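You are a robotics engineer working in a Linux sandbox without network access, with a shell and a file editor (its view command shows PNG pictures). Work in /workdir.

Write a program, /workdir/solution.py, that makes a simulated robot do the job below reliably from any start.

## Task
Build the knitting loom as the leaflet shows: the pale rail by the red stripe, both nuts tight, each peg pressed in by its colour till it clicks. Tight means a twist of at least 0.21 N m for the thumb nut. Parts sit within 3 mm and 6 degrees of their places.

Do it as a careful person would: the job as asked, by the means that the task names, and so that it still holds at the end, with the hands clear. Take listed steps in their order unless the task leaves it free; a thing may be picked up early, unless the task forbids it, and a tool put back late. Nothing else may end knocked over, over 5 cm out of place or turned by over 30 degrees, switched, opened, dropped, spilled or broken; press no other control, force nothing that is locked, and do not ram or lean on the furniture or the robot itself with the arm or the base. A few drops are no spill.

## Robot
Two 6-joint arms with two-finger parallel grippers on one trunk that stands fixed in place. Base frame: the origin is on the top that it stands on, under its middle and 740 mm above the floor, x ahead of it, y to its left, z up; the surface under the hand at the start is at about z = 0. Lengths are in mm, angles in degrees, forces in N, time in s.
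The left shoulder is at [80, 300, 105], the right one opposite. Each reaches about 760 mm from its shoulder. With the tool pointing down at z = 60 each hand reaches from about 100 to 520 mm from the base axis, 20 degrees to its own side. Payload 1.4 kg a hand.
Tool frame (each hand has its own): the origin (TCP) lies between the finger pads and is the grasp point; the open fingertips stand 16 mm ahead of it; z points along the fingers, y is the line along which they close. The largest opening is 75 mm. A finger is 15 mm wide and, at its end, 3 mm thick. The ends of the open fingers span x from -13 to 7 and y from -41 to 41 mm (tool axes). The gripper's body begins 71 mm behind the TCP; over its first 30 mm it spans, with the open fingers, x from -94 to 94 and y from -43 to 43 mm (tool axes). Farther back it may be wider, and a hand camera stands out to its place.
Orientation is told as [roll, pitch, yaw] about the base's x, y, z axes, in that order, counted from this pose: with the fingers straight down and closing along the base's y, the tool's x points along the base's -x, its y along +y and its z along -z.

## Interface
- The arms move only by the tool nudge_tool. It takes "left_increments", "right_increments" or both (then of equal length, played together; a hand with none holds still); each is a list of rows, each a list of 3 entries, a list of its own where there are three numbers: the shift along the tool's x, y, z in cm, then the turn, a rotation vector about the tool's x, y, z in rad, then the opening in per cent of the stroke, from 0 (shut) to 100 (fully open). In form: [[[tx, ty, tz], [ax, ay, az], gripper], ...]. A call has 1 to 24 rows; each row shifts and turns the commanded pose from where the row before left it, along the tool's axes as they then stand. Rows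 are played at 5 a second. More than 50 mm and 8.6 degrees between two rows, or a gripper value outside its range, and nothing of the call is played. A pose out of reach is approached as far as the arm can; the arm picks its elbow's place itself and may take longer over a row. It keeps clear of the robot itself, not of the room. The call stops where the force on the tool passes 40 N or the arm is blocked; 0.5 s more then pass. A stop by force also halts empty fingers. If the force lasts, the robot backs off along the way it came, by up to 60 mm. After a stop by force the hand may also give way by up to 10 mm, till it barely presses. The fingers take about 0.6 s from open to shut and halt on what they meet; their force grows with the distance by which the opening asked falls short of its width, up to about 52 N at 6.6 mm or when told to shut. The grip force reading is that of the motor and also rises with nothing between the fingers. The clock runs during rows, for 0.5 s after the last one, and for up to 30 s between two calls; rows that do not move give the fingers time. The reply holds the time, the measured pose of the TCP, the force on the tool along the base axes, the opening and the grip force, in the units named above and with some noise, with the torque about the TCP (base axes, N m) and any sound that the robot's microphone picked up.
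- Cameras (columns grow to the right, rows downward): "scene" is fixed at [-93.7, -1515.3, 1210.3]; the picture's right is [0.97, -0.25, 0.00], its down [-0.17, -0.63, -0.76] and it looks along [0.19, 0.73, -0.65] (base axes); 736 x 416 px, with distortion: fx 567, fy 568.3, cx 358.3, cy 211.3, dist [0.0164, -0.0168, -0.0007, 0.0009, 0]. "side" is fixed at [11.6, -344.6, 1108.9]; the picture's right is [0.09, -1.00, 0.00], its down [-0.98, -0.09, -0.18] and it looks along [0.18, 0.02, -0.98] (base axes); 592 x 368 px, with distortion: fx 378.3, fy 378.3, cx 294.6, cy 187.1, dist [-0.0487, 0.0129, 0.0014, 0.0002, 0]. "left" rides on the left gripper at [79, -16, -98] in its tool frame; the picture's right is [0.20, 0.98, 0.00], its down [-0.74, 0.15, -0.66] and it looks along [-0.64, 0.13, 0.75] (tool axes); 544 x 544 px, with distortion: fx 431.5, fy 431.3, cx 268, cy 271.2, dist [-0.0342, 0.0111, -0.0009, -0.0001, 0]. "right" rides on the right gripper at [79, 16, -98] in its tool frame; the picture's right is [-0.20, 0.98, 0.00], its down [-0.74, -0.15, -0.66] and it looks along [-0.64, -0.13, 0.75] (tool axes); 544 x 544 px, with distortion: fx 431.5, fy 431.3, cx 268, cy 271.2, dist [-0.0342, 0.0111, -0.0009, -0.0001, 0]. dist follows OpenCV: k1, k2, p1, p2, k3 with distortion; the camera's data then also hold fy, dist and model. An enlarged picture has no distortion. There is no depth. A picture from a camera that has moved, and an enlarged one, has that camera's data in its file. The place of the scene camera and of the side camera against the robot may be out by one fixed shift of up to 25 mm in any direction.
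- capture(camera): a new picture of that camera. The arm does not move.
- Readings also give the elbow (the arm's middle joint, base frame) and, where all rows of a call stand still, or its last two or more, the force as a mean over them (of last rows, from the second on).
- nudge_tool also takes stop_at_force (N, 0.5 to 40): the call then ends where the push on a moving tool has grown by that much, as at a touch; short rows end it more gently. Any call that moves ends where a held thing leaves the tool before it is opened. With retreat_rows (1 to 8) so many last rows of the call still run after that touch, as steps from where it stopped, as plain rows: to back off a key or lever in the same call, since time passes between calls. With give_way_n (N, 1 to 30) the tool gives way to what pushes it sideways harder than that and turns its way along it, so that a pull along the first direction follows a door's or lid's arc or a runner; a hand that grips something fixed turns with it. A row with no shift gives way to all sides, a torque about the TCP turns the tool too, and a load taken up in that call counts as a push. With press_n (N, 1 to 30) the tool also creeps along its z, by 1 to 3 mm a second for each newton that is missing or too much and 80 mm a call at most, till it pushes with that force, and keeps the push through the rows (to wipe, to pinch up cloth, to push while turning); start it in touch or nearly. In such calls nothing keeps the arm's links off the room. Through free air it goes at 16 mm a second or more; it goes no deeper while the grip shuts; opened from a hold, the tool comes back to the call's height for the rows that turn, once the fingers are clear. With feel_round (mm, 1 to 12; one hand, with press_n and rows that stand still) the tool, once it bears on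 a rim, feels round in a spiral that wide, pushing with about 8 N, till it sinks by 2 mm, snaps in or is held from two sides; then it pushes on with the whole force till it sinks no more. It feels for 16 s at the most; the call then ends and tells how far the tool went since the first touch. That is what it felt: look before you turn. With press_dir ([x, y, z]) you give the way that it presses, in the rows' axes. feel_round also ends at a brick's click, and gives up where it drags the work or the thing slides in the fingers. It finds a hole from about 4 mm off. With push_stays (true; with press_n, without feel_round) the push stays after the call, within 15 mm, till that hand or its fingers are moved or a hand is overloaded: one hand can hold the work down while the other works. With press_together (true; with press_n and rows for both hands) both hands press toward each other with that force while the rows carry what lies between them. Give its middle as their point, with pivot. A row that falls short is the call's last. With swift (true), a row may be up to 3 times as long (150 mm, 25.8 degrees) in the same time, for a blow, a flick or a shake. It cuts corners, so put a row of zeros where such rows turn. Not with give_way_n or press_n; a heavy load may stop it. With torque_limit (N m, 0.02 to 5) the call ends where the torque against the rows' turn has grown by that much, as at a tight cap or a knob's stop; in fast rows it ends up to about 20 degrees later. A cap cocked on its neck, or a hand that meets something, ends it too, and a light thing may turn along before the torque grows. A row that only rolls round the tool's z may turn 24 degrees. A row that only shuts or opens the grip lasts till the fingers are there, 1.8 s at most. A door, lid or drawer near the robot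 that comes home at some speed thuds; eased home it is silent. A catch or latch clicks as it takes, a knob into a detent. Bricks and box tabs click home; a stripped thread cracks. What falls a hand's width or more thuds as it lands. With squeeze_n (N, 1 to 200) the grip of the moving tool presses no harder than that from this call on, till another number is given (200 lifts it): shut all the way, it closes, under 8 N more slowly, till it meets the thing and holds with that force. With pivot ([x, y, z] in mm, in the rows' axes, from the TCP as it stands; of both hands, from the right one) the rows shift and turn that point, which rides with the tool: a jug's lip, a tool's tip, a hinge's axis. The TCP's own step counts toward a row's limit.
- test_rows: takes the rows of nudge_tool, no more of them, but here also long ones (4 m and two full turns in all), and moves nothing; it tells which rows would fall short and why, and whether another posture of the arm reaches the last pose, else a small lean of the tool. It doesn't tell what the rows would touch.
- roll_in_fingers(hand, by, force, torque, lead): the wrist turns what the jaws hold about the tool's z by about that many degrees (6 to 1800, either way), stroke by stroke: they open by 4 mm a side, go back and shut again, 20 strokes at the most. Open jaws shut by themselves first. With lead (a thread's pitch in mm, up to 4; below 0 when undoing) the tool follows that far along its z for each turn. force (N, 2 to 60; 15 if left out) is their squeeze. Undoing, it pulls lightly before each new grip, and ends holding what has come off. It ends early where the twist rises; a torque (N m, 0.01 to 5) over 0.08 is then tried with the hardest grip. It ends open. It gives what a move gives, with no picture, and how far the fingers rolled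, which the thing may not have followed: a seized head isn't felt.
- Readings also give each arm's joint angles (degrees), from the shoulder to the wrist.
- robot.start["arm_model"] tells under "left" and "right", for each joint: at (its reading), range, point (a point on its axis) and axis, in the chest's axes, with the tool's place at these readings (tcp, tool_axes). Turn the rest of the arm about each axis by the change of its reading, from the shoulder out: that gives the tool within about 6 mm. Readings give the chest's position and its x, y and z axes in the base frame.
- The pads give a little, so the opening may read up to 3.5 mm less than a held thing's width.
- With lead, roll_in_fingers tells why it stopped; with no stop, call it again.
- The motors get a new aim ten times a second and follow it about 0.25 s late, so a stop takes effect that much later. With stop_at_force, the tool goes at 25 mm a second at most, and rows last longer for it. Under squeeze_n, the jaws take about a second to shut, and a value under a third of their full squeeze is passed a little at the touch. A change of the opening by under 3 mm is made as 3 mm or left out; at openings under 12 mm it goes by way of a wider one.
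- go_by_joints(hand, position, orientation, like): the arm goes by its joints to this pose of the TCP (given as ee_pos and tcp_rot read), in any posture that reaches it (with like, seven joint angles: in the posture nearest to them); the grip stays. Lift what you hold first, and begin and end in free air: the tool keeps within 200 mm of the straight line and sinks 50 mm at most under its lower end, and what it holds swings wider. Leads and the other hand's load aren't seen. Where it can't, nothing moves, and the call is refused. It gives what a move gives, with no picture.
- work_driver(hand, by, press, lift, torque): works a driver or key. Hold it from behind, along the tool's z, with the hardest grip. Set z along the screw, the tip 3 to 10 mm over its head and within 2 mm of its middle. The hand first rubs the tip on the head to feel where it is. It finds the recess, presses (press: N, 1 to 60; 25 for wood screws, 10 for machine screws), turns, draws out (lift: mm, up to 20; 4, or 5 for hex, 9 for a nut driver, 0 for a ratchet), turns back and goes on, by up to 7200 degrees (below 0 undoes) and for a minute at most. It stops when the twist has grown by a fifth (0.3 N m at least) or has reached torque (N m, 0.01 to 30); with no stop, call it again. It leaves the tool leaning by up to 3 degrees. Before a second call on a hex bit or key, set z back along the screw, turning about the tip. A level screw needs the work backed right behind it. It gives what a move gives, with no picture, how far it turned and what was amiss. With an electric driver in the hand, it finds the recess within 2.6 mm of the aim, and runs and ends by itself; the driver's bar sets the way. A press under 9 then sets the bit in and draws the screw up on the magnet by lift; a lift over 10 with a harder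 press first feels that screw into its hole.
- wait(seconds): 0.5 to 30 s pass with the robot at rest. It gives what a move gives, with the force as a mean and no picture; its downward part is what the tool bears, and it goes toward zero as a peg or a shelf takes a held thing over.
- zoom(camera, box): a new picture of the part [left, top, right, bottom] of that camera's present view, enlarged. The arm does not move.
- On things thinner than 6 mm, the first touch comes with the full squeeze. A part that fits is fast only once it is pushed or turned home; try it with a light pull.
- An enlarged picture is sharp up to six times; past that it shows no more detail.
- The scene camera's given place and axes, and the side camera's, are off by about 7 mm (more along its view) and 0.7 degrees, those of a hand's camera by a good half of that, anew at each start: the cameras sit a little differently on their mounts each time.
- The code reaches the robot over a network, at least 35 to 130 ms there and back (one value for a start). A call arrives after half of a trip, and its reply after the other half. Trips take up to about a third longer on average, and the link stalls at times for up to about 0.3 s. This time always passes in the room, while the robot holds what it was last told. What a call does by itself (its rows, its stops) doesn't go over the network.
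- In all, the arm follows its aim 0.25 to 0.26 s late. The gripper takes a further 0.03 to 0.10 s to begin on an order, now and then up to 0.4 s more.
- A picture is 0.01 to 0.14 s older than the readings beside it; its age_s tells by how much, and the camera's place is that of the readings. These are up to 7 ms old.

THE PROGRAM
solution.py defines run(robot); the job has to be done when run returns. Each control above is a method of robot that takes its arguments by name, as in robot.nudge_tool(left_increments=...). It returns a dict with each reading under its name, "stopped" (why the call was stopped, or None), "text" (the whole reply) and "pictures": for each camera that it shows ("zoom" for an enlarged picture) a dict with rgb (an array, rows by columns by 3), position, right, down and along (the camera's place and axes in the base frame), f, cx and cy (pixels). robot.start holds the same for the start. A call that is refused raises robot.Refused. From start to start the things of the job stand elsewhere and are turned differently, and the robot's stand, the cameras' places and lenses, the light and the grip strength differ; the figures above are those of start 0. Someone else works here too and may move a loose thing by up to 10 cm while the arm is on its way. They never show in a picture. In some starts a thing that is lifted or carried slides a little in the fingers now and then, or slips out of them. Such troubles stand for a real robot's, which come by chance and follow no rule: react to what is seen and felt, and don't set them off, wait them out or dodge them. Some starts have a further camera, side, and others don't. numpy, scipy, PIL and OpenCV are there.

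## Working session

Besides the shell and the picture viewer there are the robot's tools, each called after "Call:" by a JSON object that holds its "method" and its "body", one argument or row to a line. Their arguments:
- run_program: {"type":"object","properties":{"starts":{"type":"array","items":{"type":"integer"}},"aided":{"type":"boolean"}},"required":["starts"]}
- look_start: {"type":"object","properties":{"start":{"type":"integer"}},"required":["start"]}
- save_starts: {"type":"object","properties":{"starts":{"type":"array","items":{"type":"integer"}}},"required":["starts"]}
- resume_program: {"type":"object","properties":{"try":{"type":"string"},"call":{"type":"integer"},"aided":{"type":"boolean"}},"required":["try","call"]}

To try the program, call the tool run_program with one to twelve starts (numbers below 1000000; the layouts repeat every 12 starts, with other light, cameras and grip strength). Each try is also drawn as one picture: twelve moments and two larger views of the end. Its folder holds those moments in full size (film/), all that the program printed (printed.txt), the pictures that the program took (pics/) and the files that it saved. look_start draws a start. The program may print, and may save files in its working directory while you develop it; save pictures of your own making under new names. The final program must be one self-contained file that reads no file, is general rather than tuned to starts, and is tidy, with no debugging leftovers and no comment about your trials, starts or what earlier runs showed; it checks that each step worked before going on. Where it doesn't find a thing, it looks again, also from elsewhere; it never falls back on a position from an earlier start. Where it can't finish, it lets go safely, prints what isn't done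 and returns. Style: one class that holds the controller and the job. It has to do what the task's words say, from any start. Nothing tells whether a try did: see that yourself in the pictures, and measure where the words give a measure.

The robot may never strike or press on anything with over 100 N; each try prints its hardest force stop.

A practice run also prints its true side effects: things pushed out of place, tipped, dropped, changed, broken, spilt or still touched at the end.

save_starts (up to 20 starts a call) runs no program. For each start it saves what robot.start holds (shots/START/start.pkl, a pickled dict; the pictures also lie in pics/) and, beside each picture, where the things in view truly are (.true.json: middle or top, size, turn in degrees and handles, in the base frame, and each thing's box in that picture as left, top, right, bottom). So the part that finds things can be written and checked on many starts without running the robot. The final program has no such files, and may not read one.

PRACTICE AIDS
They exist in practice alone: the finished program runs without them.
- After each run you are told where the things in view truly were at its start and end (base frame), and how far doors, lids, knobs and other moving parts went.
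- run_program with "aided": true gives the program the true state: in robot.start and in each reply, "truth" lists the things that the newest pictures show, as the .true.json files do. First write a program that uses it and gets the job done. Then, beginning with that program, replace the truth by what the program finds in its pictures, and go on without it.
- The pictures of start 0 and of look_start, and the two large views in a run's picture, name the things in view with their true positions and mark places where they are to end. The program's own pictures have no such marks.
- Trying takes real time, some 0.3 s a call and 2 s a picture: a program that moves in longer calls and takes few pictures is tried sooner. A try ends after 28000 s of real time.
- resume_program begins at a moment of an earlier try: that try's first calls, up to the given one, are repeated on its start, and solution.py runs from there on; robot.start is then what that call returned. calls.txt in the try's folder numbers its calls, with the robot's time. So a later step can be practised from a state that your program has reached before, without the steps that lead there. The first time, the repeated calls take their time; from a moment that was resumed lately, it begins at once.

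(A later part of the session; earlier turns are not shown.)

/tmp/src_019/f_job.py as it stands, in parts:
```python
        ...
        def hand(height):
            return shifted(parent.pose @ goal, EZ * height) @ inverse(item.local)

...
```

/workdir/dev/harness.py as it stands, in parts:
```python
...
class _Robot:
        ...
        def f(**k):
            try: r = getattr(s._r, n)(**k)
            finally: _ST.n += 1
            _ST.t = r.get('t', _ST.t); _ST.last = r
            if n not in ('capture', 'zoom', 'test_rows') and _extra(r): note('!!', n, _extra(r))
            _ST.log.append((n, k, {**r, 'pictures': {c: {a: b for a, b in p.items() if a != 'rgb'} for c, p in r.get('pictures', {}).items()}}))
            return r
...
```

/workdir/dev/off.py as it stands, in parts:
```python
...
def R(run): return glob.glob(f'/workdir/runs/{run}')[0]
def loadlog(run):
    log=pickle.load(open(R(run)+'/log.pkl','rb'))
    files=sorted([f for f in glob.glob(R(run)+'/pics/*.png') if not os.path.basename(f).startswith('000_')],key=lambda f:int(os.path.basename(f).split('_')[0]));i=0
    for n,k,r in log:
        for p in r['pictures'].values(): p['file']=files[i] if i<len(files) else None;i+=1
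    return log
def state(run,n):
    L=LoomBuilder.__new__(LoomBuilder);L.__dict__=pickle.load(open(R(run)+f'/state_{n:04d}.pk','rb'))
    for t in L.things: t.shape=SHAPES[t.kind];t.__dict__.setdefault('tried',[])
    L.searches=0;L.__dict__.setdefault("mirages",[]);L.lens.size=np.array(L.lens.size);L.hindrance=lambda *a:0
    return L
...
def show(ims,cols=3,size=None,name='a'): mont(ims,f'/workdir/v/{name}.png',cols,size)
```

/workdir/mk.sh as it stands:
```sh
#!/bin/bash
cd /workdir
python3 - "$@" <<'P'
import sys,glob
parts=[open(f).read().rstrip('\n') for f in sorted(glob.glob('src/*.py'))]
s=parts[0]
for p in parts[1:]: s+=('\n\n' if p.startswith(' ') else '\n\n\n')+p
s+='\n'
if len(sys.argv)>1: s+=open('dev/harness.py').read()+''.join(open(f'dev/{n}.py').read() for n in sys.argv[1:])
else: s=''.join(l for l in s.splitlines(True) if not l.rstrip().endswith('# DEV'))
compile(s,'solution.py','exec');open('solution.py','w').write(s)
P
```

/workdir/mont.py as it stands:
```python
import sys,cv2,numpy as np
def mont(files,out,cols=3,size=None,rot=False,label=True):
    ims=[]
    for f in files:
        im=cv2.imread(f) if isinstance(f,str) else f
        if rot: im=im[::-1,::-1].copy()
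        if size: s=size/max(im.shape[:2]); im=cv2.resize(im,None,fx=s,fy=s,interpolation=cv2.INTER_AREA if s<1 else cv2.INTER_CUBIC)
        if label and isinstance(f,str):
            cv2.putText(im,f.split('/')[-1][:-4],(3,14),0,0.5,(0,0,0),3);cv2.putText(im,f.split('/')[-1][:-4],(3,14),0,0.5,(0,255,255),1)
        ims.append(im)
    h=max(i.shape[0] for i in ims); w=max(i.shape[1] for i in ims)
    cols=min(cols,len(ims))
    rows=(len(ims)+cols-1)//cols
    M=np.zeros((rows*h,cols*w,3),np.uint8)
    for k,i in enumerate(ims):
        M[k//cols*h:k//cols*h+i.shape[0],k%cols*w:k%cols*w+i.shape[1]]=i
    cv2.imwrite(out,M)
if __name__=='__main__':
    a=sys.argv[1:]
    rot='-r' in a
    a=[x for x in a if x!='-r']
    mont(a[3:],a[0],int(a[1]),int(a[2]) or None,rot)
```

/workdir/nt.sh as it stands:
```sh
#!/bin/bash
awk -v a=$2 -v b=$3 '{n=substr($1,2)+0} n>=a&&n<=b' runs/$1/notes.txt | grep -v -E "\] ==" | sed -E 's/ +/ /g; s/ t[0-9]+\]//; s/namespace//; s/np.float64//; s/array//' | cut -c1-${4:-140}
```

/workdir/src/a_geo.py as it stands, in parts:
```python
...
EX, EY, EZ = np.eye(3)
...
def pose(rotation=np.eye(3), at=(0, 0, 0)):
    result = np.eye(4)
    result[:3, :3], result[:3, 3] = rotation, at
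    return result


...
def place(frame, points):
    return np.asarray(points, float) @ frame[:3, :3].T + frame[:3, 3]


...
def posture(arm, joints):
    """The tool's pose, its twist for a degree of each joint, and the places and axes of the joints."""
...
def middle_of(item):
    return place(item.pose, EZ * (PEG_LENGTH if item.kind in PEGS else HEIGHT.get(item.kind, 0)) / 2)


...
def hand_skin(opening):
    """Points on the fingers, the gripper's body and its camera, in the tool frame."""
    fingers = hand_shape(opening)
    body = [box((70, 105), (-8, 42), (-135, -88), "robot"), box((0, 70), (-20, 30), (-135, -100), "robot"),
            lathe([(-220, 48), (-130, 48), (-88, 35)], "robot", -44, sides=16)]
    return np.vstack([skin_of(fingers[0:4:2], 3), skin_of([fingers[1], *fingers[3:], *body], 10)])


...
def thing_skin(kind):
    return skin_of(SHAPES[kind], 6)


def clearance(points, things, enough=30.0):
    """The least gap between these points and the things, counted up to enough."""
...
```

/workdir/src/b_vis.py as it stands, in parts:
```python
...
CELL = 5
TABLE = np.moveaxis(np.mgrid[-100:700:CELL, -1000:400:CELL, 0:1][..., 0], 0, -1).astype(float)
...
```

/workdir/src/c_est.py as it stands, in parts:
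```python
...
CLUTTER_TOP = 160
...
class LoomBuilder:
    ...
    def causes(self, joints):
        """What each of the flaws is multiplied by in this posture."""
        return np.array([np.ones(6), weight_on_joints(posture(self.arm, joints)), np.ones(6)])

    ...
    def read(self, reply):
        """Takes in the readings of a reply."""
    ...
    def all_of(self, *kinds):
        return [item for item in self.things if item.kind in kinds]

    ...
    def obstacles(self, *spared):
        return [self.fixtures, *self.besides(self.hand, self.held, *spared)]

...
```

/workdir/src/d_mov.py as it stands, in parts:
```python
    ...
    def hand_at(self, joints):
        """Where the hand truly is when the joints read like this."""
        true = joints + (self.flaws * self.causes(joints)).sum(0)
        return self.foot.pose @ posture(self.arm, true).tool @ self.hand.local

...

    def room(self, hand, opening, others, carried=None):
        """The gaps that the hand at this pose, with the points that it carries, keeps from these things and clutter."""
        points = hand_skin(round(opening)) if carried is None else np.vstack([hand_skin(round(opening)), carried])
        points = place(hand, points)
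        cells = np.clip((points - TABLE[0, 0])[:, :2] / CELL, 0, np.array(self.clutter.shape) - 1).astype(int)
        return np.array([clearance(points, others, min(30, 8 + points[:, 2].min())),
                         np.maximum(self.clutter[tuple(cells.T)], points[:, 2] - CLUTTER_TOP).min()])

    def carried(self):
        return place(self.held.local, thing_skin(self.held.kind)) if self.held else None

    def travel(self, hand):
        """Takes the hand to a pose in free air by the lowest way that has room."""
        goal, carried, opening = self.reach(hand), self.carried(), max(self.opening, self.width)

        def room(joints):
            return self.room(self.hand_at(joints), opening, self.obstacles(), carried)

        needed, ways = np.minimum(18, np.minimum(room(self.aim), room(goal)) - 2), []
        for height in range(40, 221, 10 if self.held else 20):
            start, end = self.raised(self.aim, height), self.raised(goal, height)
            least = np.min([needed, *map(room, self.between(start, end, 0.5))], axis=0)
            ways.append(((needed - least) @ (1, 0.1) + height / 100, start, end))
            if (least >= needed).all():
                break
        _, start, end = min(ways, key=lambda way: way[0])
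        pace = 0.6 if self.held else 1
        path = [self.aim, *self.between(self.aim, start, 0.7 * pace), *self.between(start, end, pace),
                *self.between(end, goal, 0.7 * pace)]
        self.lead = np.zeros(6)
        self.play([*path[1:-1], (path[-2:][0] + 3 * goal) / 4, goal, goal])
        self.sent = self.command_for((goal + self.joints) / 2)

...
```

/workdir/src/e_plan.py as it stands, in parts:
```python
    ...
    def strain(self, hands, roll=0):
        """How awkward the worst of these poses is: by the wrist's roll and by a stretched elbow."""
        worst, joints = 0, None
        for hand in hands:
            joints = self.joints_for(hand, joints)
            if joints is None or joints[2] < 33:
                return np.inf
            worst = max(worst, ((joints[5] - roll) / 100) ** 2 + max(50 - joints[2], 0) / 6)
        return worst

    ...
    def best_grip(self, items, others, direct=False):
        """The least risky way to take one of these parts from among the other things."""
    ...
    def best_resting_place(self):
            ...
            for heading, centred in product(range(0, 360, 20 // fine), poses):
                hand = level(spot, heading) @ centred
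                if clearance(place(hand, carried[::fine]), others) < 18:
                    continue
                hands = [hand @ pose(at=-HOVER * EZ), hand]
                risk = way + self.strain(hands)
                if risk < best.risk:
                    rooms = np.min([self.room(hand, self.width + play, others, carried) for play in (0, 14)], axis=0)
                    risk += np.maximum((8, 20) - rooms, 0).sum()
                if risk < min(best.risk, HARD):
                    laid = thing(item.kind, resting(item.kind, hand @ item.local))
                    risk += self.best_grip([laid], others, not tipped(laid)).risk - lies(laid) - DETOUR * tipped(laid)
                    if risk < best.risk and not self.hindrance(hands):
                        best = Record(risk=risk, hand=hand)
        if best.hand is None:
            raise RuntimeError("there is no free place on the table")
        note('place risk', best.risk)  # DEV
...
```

View /workdir/runs/032_start181/film.png

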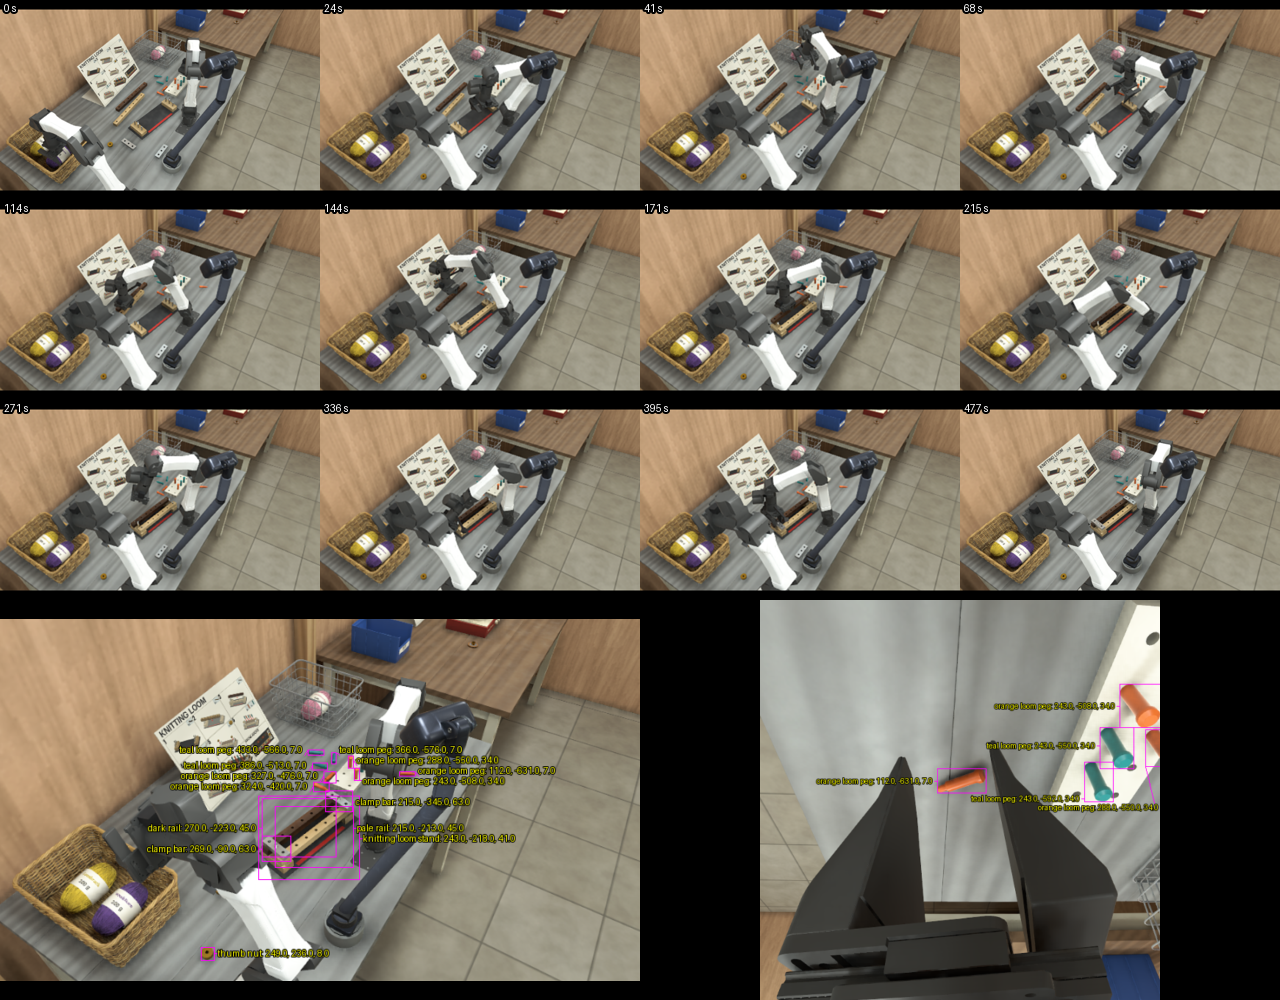

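```bash
cd /workdir && ./nt.sh 032_start180 270 425 170 | grep -v surprise; cat > dev/t32.py <<'E'
exec(open('/workdir/dev/off.py').read())
for run,c in (('030_start161',170),('032_start180',386),('032_start180',395)):
    log=loadlog(run)
    ns=sorted(int(f[-7:-3]) for f in glob.glob(R(run)+'/state_*'));n0=max(n for n in ns if n<=c);L=state(run,n0);L.read(log[c-1][2])
    st=posture(L.arm,L.joints+(L.flaws*L.causes(L.joints)).sum(0));print(run,c,L.joints.round(),L.hand.pose[:3,3].round(),L.hand.pose[:3,2]);P=place(L.foot.pose,st.points)
    for i,p in enumerate(P[2:]): print('  ',i+2,p.round(),{t.kind:round(clearance(p[None],[t],150)) for t in L.obstacles() if clearance(p[None],[t],150)<110})
print(L.arm.at,L.arm.points,L.arm.axes,L.arm.tool)
E
python3 dev/t32.py
```

```text
[275 pick bar [429.62 -14.46 7. ] 5.67 (spot=([15. , 0. , 9.5]), width=26, opening=40, heading=0, lean=0, skew=0, cant=0, direct=True, cost=1.0)
[282 TWIN bar 67 0.47 63 0.97 29 90
[282 TROUBLE a bar part has moved
[287 pick bar [ 180.63 -140.3 7.01] 25.62 (spot=([15., 0., 14.]), width=26, opening=31.0, heading=180, lean=0, skew=0, cant=0, direct=False, cost=1.0)
[299 TROUBLE a bar part doesn't show from close by
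[305 pick bar [ 180.03 -137.52 7. ] 26.64 (spot=([15., -0., 14.]), width=26, opening=31.0, heading=180, lean=0, skew=0, cant=0, direct=False, cost=1.0)
[327 TROUBLE a bar part doesn't show from close by
[335 pick bar [ 177.84 -136. 7. ] 23.16 (spot=([15., 0., 14.]), width=26, opening=36, heading=180, lean=0, skew=0, cant=0, direct=False, cost=1.0)
[347 at grip [-2.43 -1.36 1.62 -0.3 0.57 -0.03] [-1.9, -1.4, 8.0]
[350 held 25.5 [-0.88 -0.24 9.89] [ 0.06 0.08 -0.99]
[352 attempt 0 [0. 0.]
[360 in bar [-0.18 0.99 24.17 0.02 -0.04] -0.5
[361 in bar [ 0.11 0.68 21.47 0.02 -0.04] -0.7
[362 down [ 1.09 0.78 -0.61 0.11 -0.05] 12.8
[366 left bar True True [ 0.09 -0.53 -0.05 0.22 -0. -0.03]
[366 STEP right clamp bar
[373 pick bar [434.97 -8.93 13.02] 5.68 (spot=([-0., 7., 7.]), width=14, opening=28, heading=0, lean=-28, skew=0, cant=0, direct=False, cost=0.9333333333333333)
[386 !! nudge_tool ['the right forearm leant on something, up to 5 N']
[386 at grip [ 1.95 1.78 3.37 0.58 -0.58 0.13] [-0.5, -0.8, 1.8]
[387 !! nudge_tool ['the right forearm leant on something, up to 6 N']
[389 held 13.3 [-1.86 -0.39 14.04] [-0.02 -1. 0.03]
[393 place risk 1.08
[393 put down [402.09 -69.3 28.52]
[394 !! nudge_tool ['the right forearm leant on something, up to 23 N']
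[395 !! nudge_tool ['the right forearm leant on something, up to 44 N', 'hardest press of base, trunk or arm so far: 44 N']
[396 !! nudge_tool ['the right forearm leant on something, up to 44 N', 'hardest press of base, trunk or arm so far: 44 N']
[397 !! nudge_tool ['the right forearm leant on something, up to 47 N', 'hardest press of base, trunk or arm so far: 47 N', 'stopped in row 2 (right hand): the arm was bl
[397 TROUBLE stopped in row 2 (right hand): the arm was blocked (forearm on something outside); the commanded pose is now the measured one
[398 !! nudge_tool ['the right forearm leant on something, up to 16 N', 'hardest press of base, trunk or arm so far: 47 N']
[399 !! nudge_tool ['the right forearm leant on something, up to 16 N', 'hardest press of base, trunk or arm so far: 47 N']
[405 place risk 1.95
[405 put down [278.31 48.55 32.6 ]
[406 !! nudge_tool ['hardest press of base, trunk or arm so far: 47 N']
[407 !! nudge_tool ['hardest press of base, trunk or arm so far: 47 N']
[408 !! nudge_tool ['hardest press of base, trunk or arm so far: 47 N']
[409 !! nudge_tool ['hardest press of base, trunk or arm so far: 47 N']
[410 !! nudge_tool ['hardest press of base, trunk or arm so far: 47 N']
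[411 !! nudge_tool ['hardest press of base, trunk or arm so far: 47 N']
[413 !! nudge_tool ['hardest press of base, trunk or arm so far: 47 N']
[417 pick bar [292.69 43.68 7. ] 0.16 (spot=([0. , 0. , 9.5]), width=26, opening=40, heading=0, lean=0, skew=0, cant=0, direct=True, cost=0.0)
[418 !! nudge_tool ['hardest press of base, trunk or arm so far: 47 N']
[420 !! nudge_tool ['hardest press of base, trunk or arm so far: 47 N']
[422 TROUBLE a bar part has moved
[423 !! nudge_tool ['hardest press of base, trunk or arm so far: 47 N']
[424 !! nudge_tool ['hardest press of base, trunk or arm so far: 47 N']
[425 !! nudge_tool ['hardest press of base, trunk or arm so far: 47 N']
030_start161 170 [ 42.  17. 143. -35.  52.  61.] [239.  44.  26.] [ 0.03  0.89 -0.46]
   2 [ 128. -233.  358.] {}
   3 [ 233. -142.  148.] {'stand': 66}
   4 [295. -87. 135.] {'stand': 53}
   5 [279. -72.  87.] {'stand': 47, 'bar': 73}
032_start180 386 [ 52.  50.  62.  63. 117. -87.] [434.  -4.  33.] [ 0.36 -0.3  -0.88]
   2 [ 193. -124.  271.] {}
   3 [345.  73. 233.] {}
   4 [369. 103. 158.] {}
   5 [358.  61. 128.] {'bar': 102}
032_start180 395 [ 54.  50.  67.  62. 141.  -8.] [411. -50.  48.] [ 0.62 -0.5  -0.6 ]
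   2 [ 188. -123.  274.] {}
   3 [334.  75. 215.] {}
   4 [355. 102. 139.] {}
   5 [353.  53. 120.] {'nut': 105}
[ 0.22 24.81 72.87 81.87 89.57  0.72] [[  60.  -299.9   64.1]
 [  80.  -299.8  105. ]
 [ 190.8 -299.4  344.7]
 [ 441.6 -298.4  371.4]
 [ 481.7 -298.3  297.7]
 [ 442.5 -298.2  262.1]] [[ 0.    0.    1.  ]
 [-0.    1.    0.  ]
 [-0.    1.    0.  ]
 [-0.    1.    0.  ]
 [-1.   -0.   -0.01]
 [ 0.01  0.01 -1.  ]] [[  -1.      0.01    0.01  399.5 ]
 [   0.01    1.      0.01 -296.8 ]
 [  -0.01    0.01   -1.    130.7 ]
 [   0.      0.      0.      1.  ]]
```

```bash
cd /workdir && cat > dev/t33.py <<'E'
exec(open('/workdir/dev/off.py').read())
run='032_start180';log=loadlog(run);L=state(run,389)
im=cv2.resize(np.uint8(np.dstack([(L.clutter>0)*200]*3)),None,fx=4,fy=4,interpolation=cv2.INTER_NEAREST)
px=lambda p:tuple(int(v) for v in ((p-TABLE[0,0])[1::-1]/CELL*4))
for t in L.things:
    for p in place(t.pose,thing_skin(t.kind)): cv2.circle(im,px(p),1,(0,120,0),-1)
for c,col in ((386,(255,0,0)),(395,(0,0,255))):
    L.read(log[c-1][2]);P=place(L.foot.pose,posture(L.arm,L.joints+(L.flaws*L.causes(L.joints)).sum(0)).points)
    for p in P[2:]: cv2.circle(im,px(p),4,col,-1)
    cells=((P-TABLE[0,0])[:,:2]/CELL).astype(int);print(c,L.clutter[tuple(cells.T)],P[:,2].round())
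cv2.imwrite('/workdir/v/b.png',im[::-1,::-1])
f=sorted(glob.glob(R(run)+'/film/*'));print(f)
show([im[::-1,::-1],cv2.imread(f[10])],2,700,'b')
E
python3 dev/t33.py | cut -c1-300
```

```text
386 [475.98 460.   322.95  86.91  50.94  91.89] [ 60. 101. 271. 232. 158. 127.]
395 [475.98 460.   327.95  95.95  59.98 102.88] [ 60. 101. 274. 215. 139. 120.]
['/workdir/runs/032_start180/film/00_0s.png', '/workdir/runs/032_start180/film/01_24s.png', '/workdir/runs/032_start180/film/02_48s.png', '/workdir/runs/032_start180/film/03_94s.png', '/workdir/runs/032_start180/film/04_125s.png', '/workdir/runs/032_start180/film/05_158s.png', '/workdir/runs/032_sta
```

View /workdir/v/b.png

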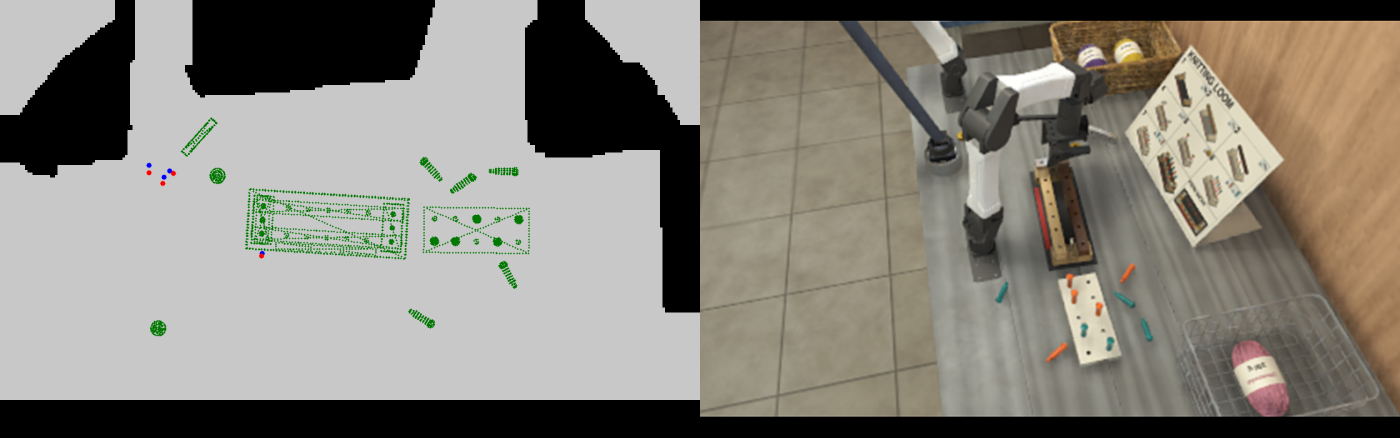

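```bash
cd /workdir && cat > /tmp/p11.py <<'E'
import sys; sys.path.insert(0,'/workdir/dev'); from ed import sub
sub('d_mov',
('    def room(self, hand','    def carried'),
'''    def clutter_gap(self, points):
        cells = np.clip((points - TABLE[0, 0])[:, :2] / CELL, 0, np.array(self.clutter.shape) - 1).astype(int)
        return np.maximum(self.clutter[tuple(cells.T)], points[:, 2] - CLUTTER_TOP).min()

    def room(self, hand, opening, others, carried=None):
        """The gaps that the hand at this pose, with the points that it carries, keeps from these things and clutter."""
        points = hand_skin(round(opening)) if carried is None else np.vstack([hand_skin(round(opening)), carried])
        points = place(hand, points)
        return np.array([clearance(points, others, min(30, 8 + points[:, 2].min())), self.clutter_gap(points)])

    def wrist_room(self, joints):
        """The gap that the motor which juts out of the wrist keeps from everything."""
        state = posture(self.arm, joints)
        motor = state.points[4:5] - 30 * state.axes[4]
        return min(clearance(motor, self.obstacles(), 70), self.clutter_gap(motor + 40 * EZ)) - 40

''',
'''            return self.room(self.hand_at(joints), opening, self.obstacles(), carried)''',
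'''            return np.r_[self.room(self.hand_at(joints), opening, self.obstacles(), carried), self.wrist_room(joints)]''',
'''@ (1, 0.1) + height''','''@ (1, 0.1, 0.1) + height''')
sub('e_plan',
'''by the wrist's roll and by a stretched elbow."""''','''by the wrist's roll, a stretched elbow and a cramped wrist."""''',
'''            worst = max(worst, ((joints[5] - roll) / 100) ** 2 + max(50 - joints[2], 0) / 6)''',
'''            cramp = max(18 - self.wrist_room(joints), 0) ** 2 / 30
            worst = max(worst, ((joints[5] - roll) / 100) ** 2 + max(50 - joints[2], 0) / 6 + cramp)''',
'''risk += np.maximum((8, 20) - rooms, 0).sum()''','''risk += np.maximum((8, 20) - rooms, 0) @ (1.5, 1)''')
E
python3 /tmp/p11.py; (python3 dev/t21.py 031_start178 > /tmp/a.txt 2>&1 &) ; python3 dev/t21.py 031_start169 031_start174 031_start170 2>&1 | tail -30; cat /tmp/a.txt; cp -r src /tmp/src_033; ./mk.sh full
```

```text
   pick bar [ 98.94 -39.37   7.  ] 6.406361478663502
   put down [104.52 -55.9   17.79]
   put down [339.62  10.39  21.56]
   put down [188.55  93.68  20.85]
   put down [ 422.15 -436.37   17.27]
   put down [ 387.19 -513.62   17.04]
   pick orange [ 338.7  -478.05    6.87] 6.050612459693328
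   put down [ 365.43 -490.85   17.07]
The loom is built.
031_start169 700 47
   put down [ 167.26 -704.05   17.37]
   put down [ 134.31 -589.96   17.57]
   put down [ 172.53 -512.55   17.04]
   pick teal [ 351.01 -749.57    6.85] 7.627722987617512
   put down [ 163.13 -702.21   18.45]
   put down [ 395.16 -548.85   18.13]
The loom is built.
031_start174 737 61
   put down [ 334.93 -481.22   17.04]
   put down [ 144.81 -649.2    17.48]
The loom is built.
031_start170 637 56
   put down [292.87  47.01  19.17]
   put down [132.85 110.03  22.17]
   pick nut [240.72 230.58   7.49] 55.373803139713935
   put down [188.01  93.27  20.94]
   put down [ 349.02 -510.01   18.13]
   pick teal [ 337.42 -609.95    6.84] 6.345641479749392
   pick teal [ 311.04 -401.42    6.8 ] 7.218573114677628
   put down [ 334.13 -422.29   17.06]
   put down [ 163.76 -507.92   17.03]
The loom is built.
031_start178 731 126
```

```bash
cd /workdir && cat > /tmp/q.py <<'E'
exec(open('/workdir/dev/off.py').read())
L=state('031_start178',48);del L.fixtures.shape[2]
for n in L.all_of('nut'): b=L.best_grip([n],L.obstacles());print(middle_of(n),b.risk,b.grip.lean)
E
python3 /tmp/q.py
```

```text
[240.72 230.58   7.49] 4.939942930058412 28
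[158.83 177.33   7.5 ] 4.52193457157516 15
```

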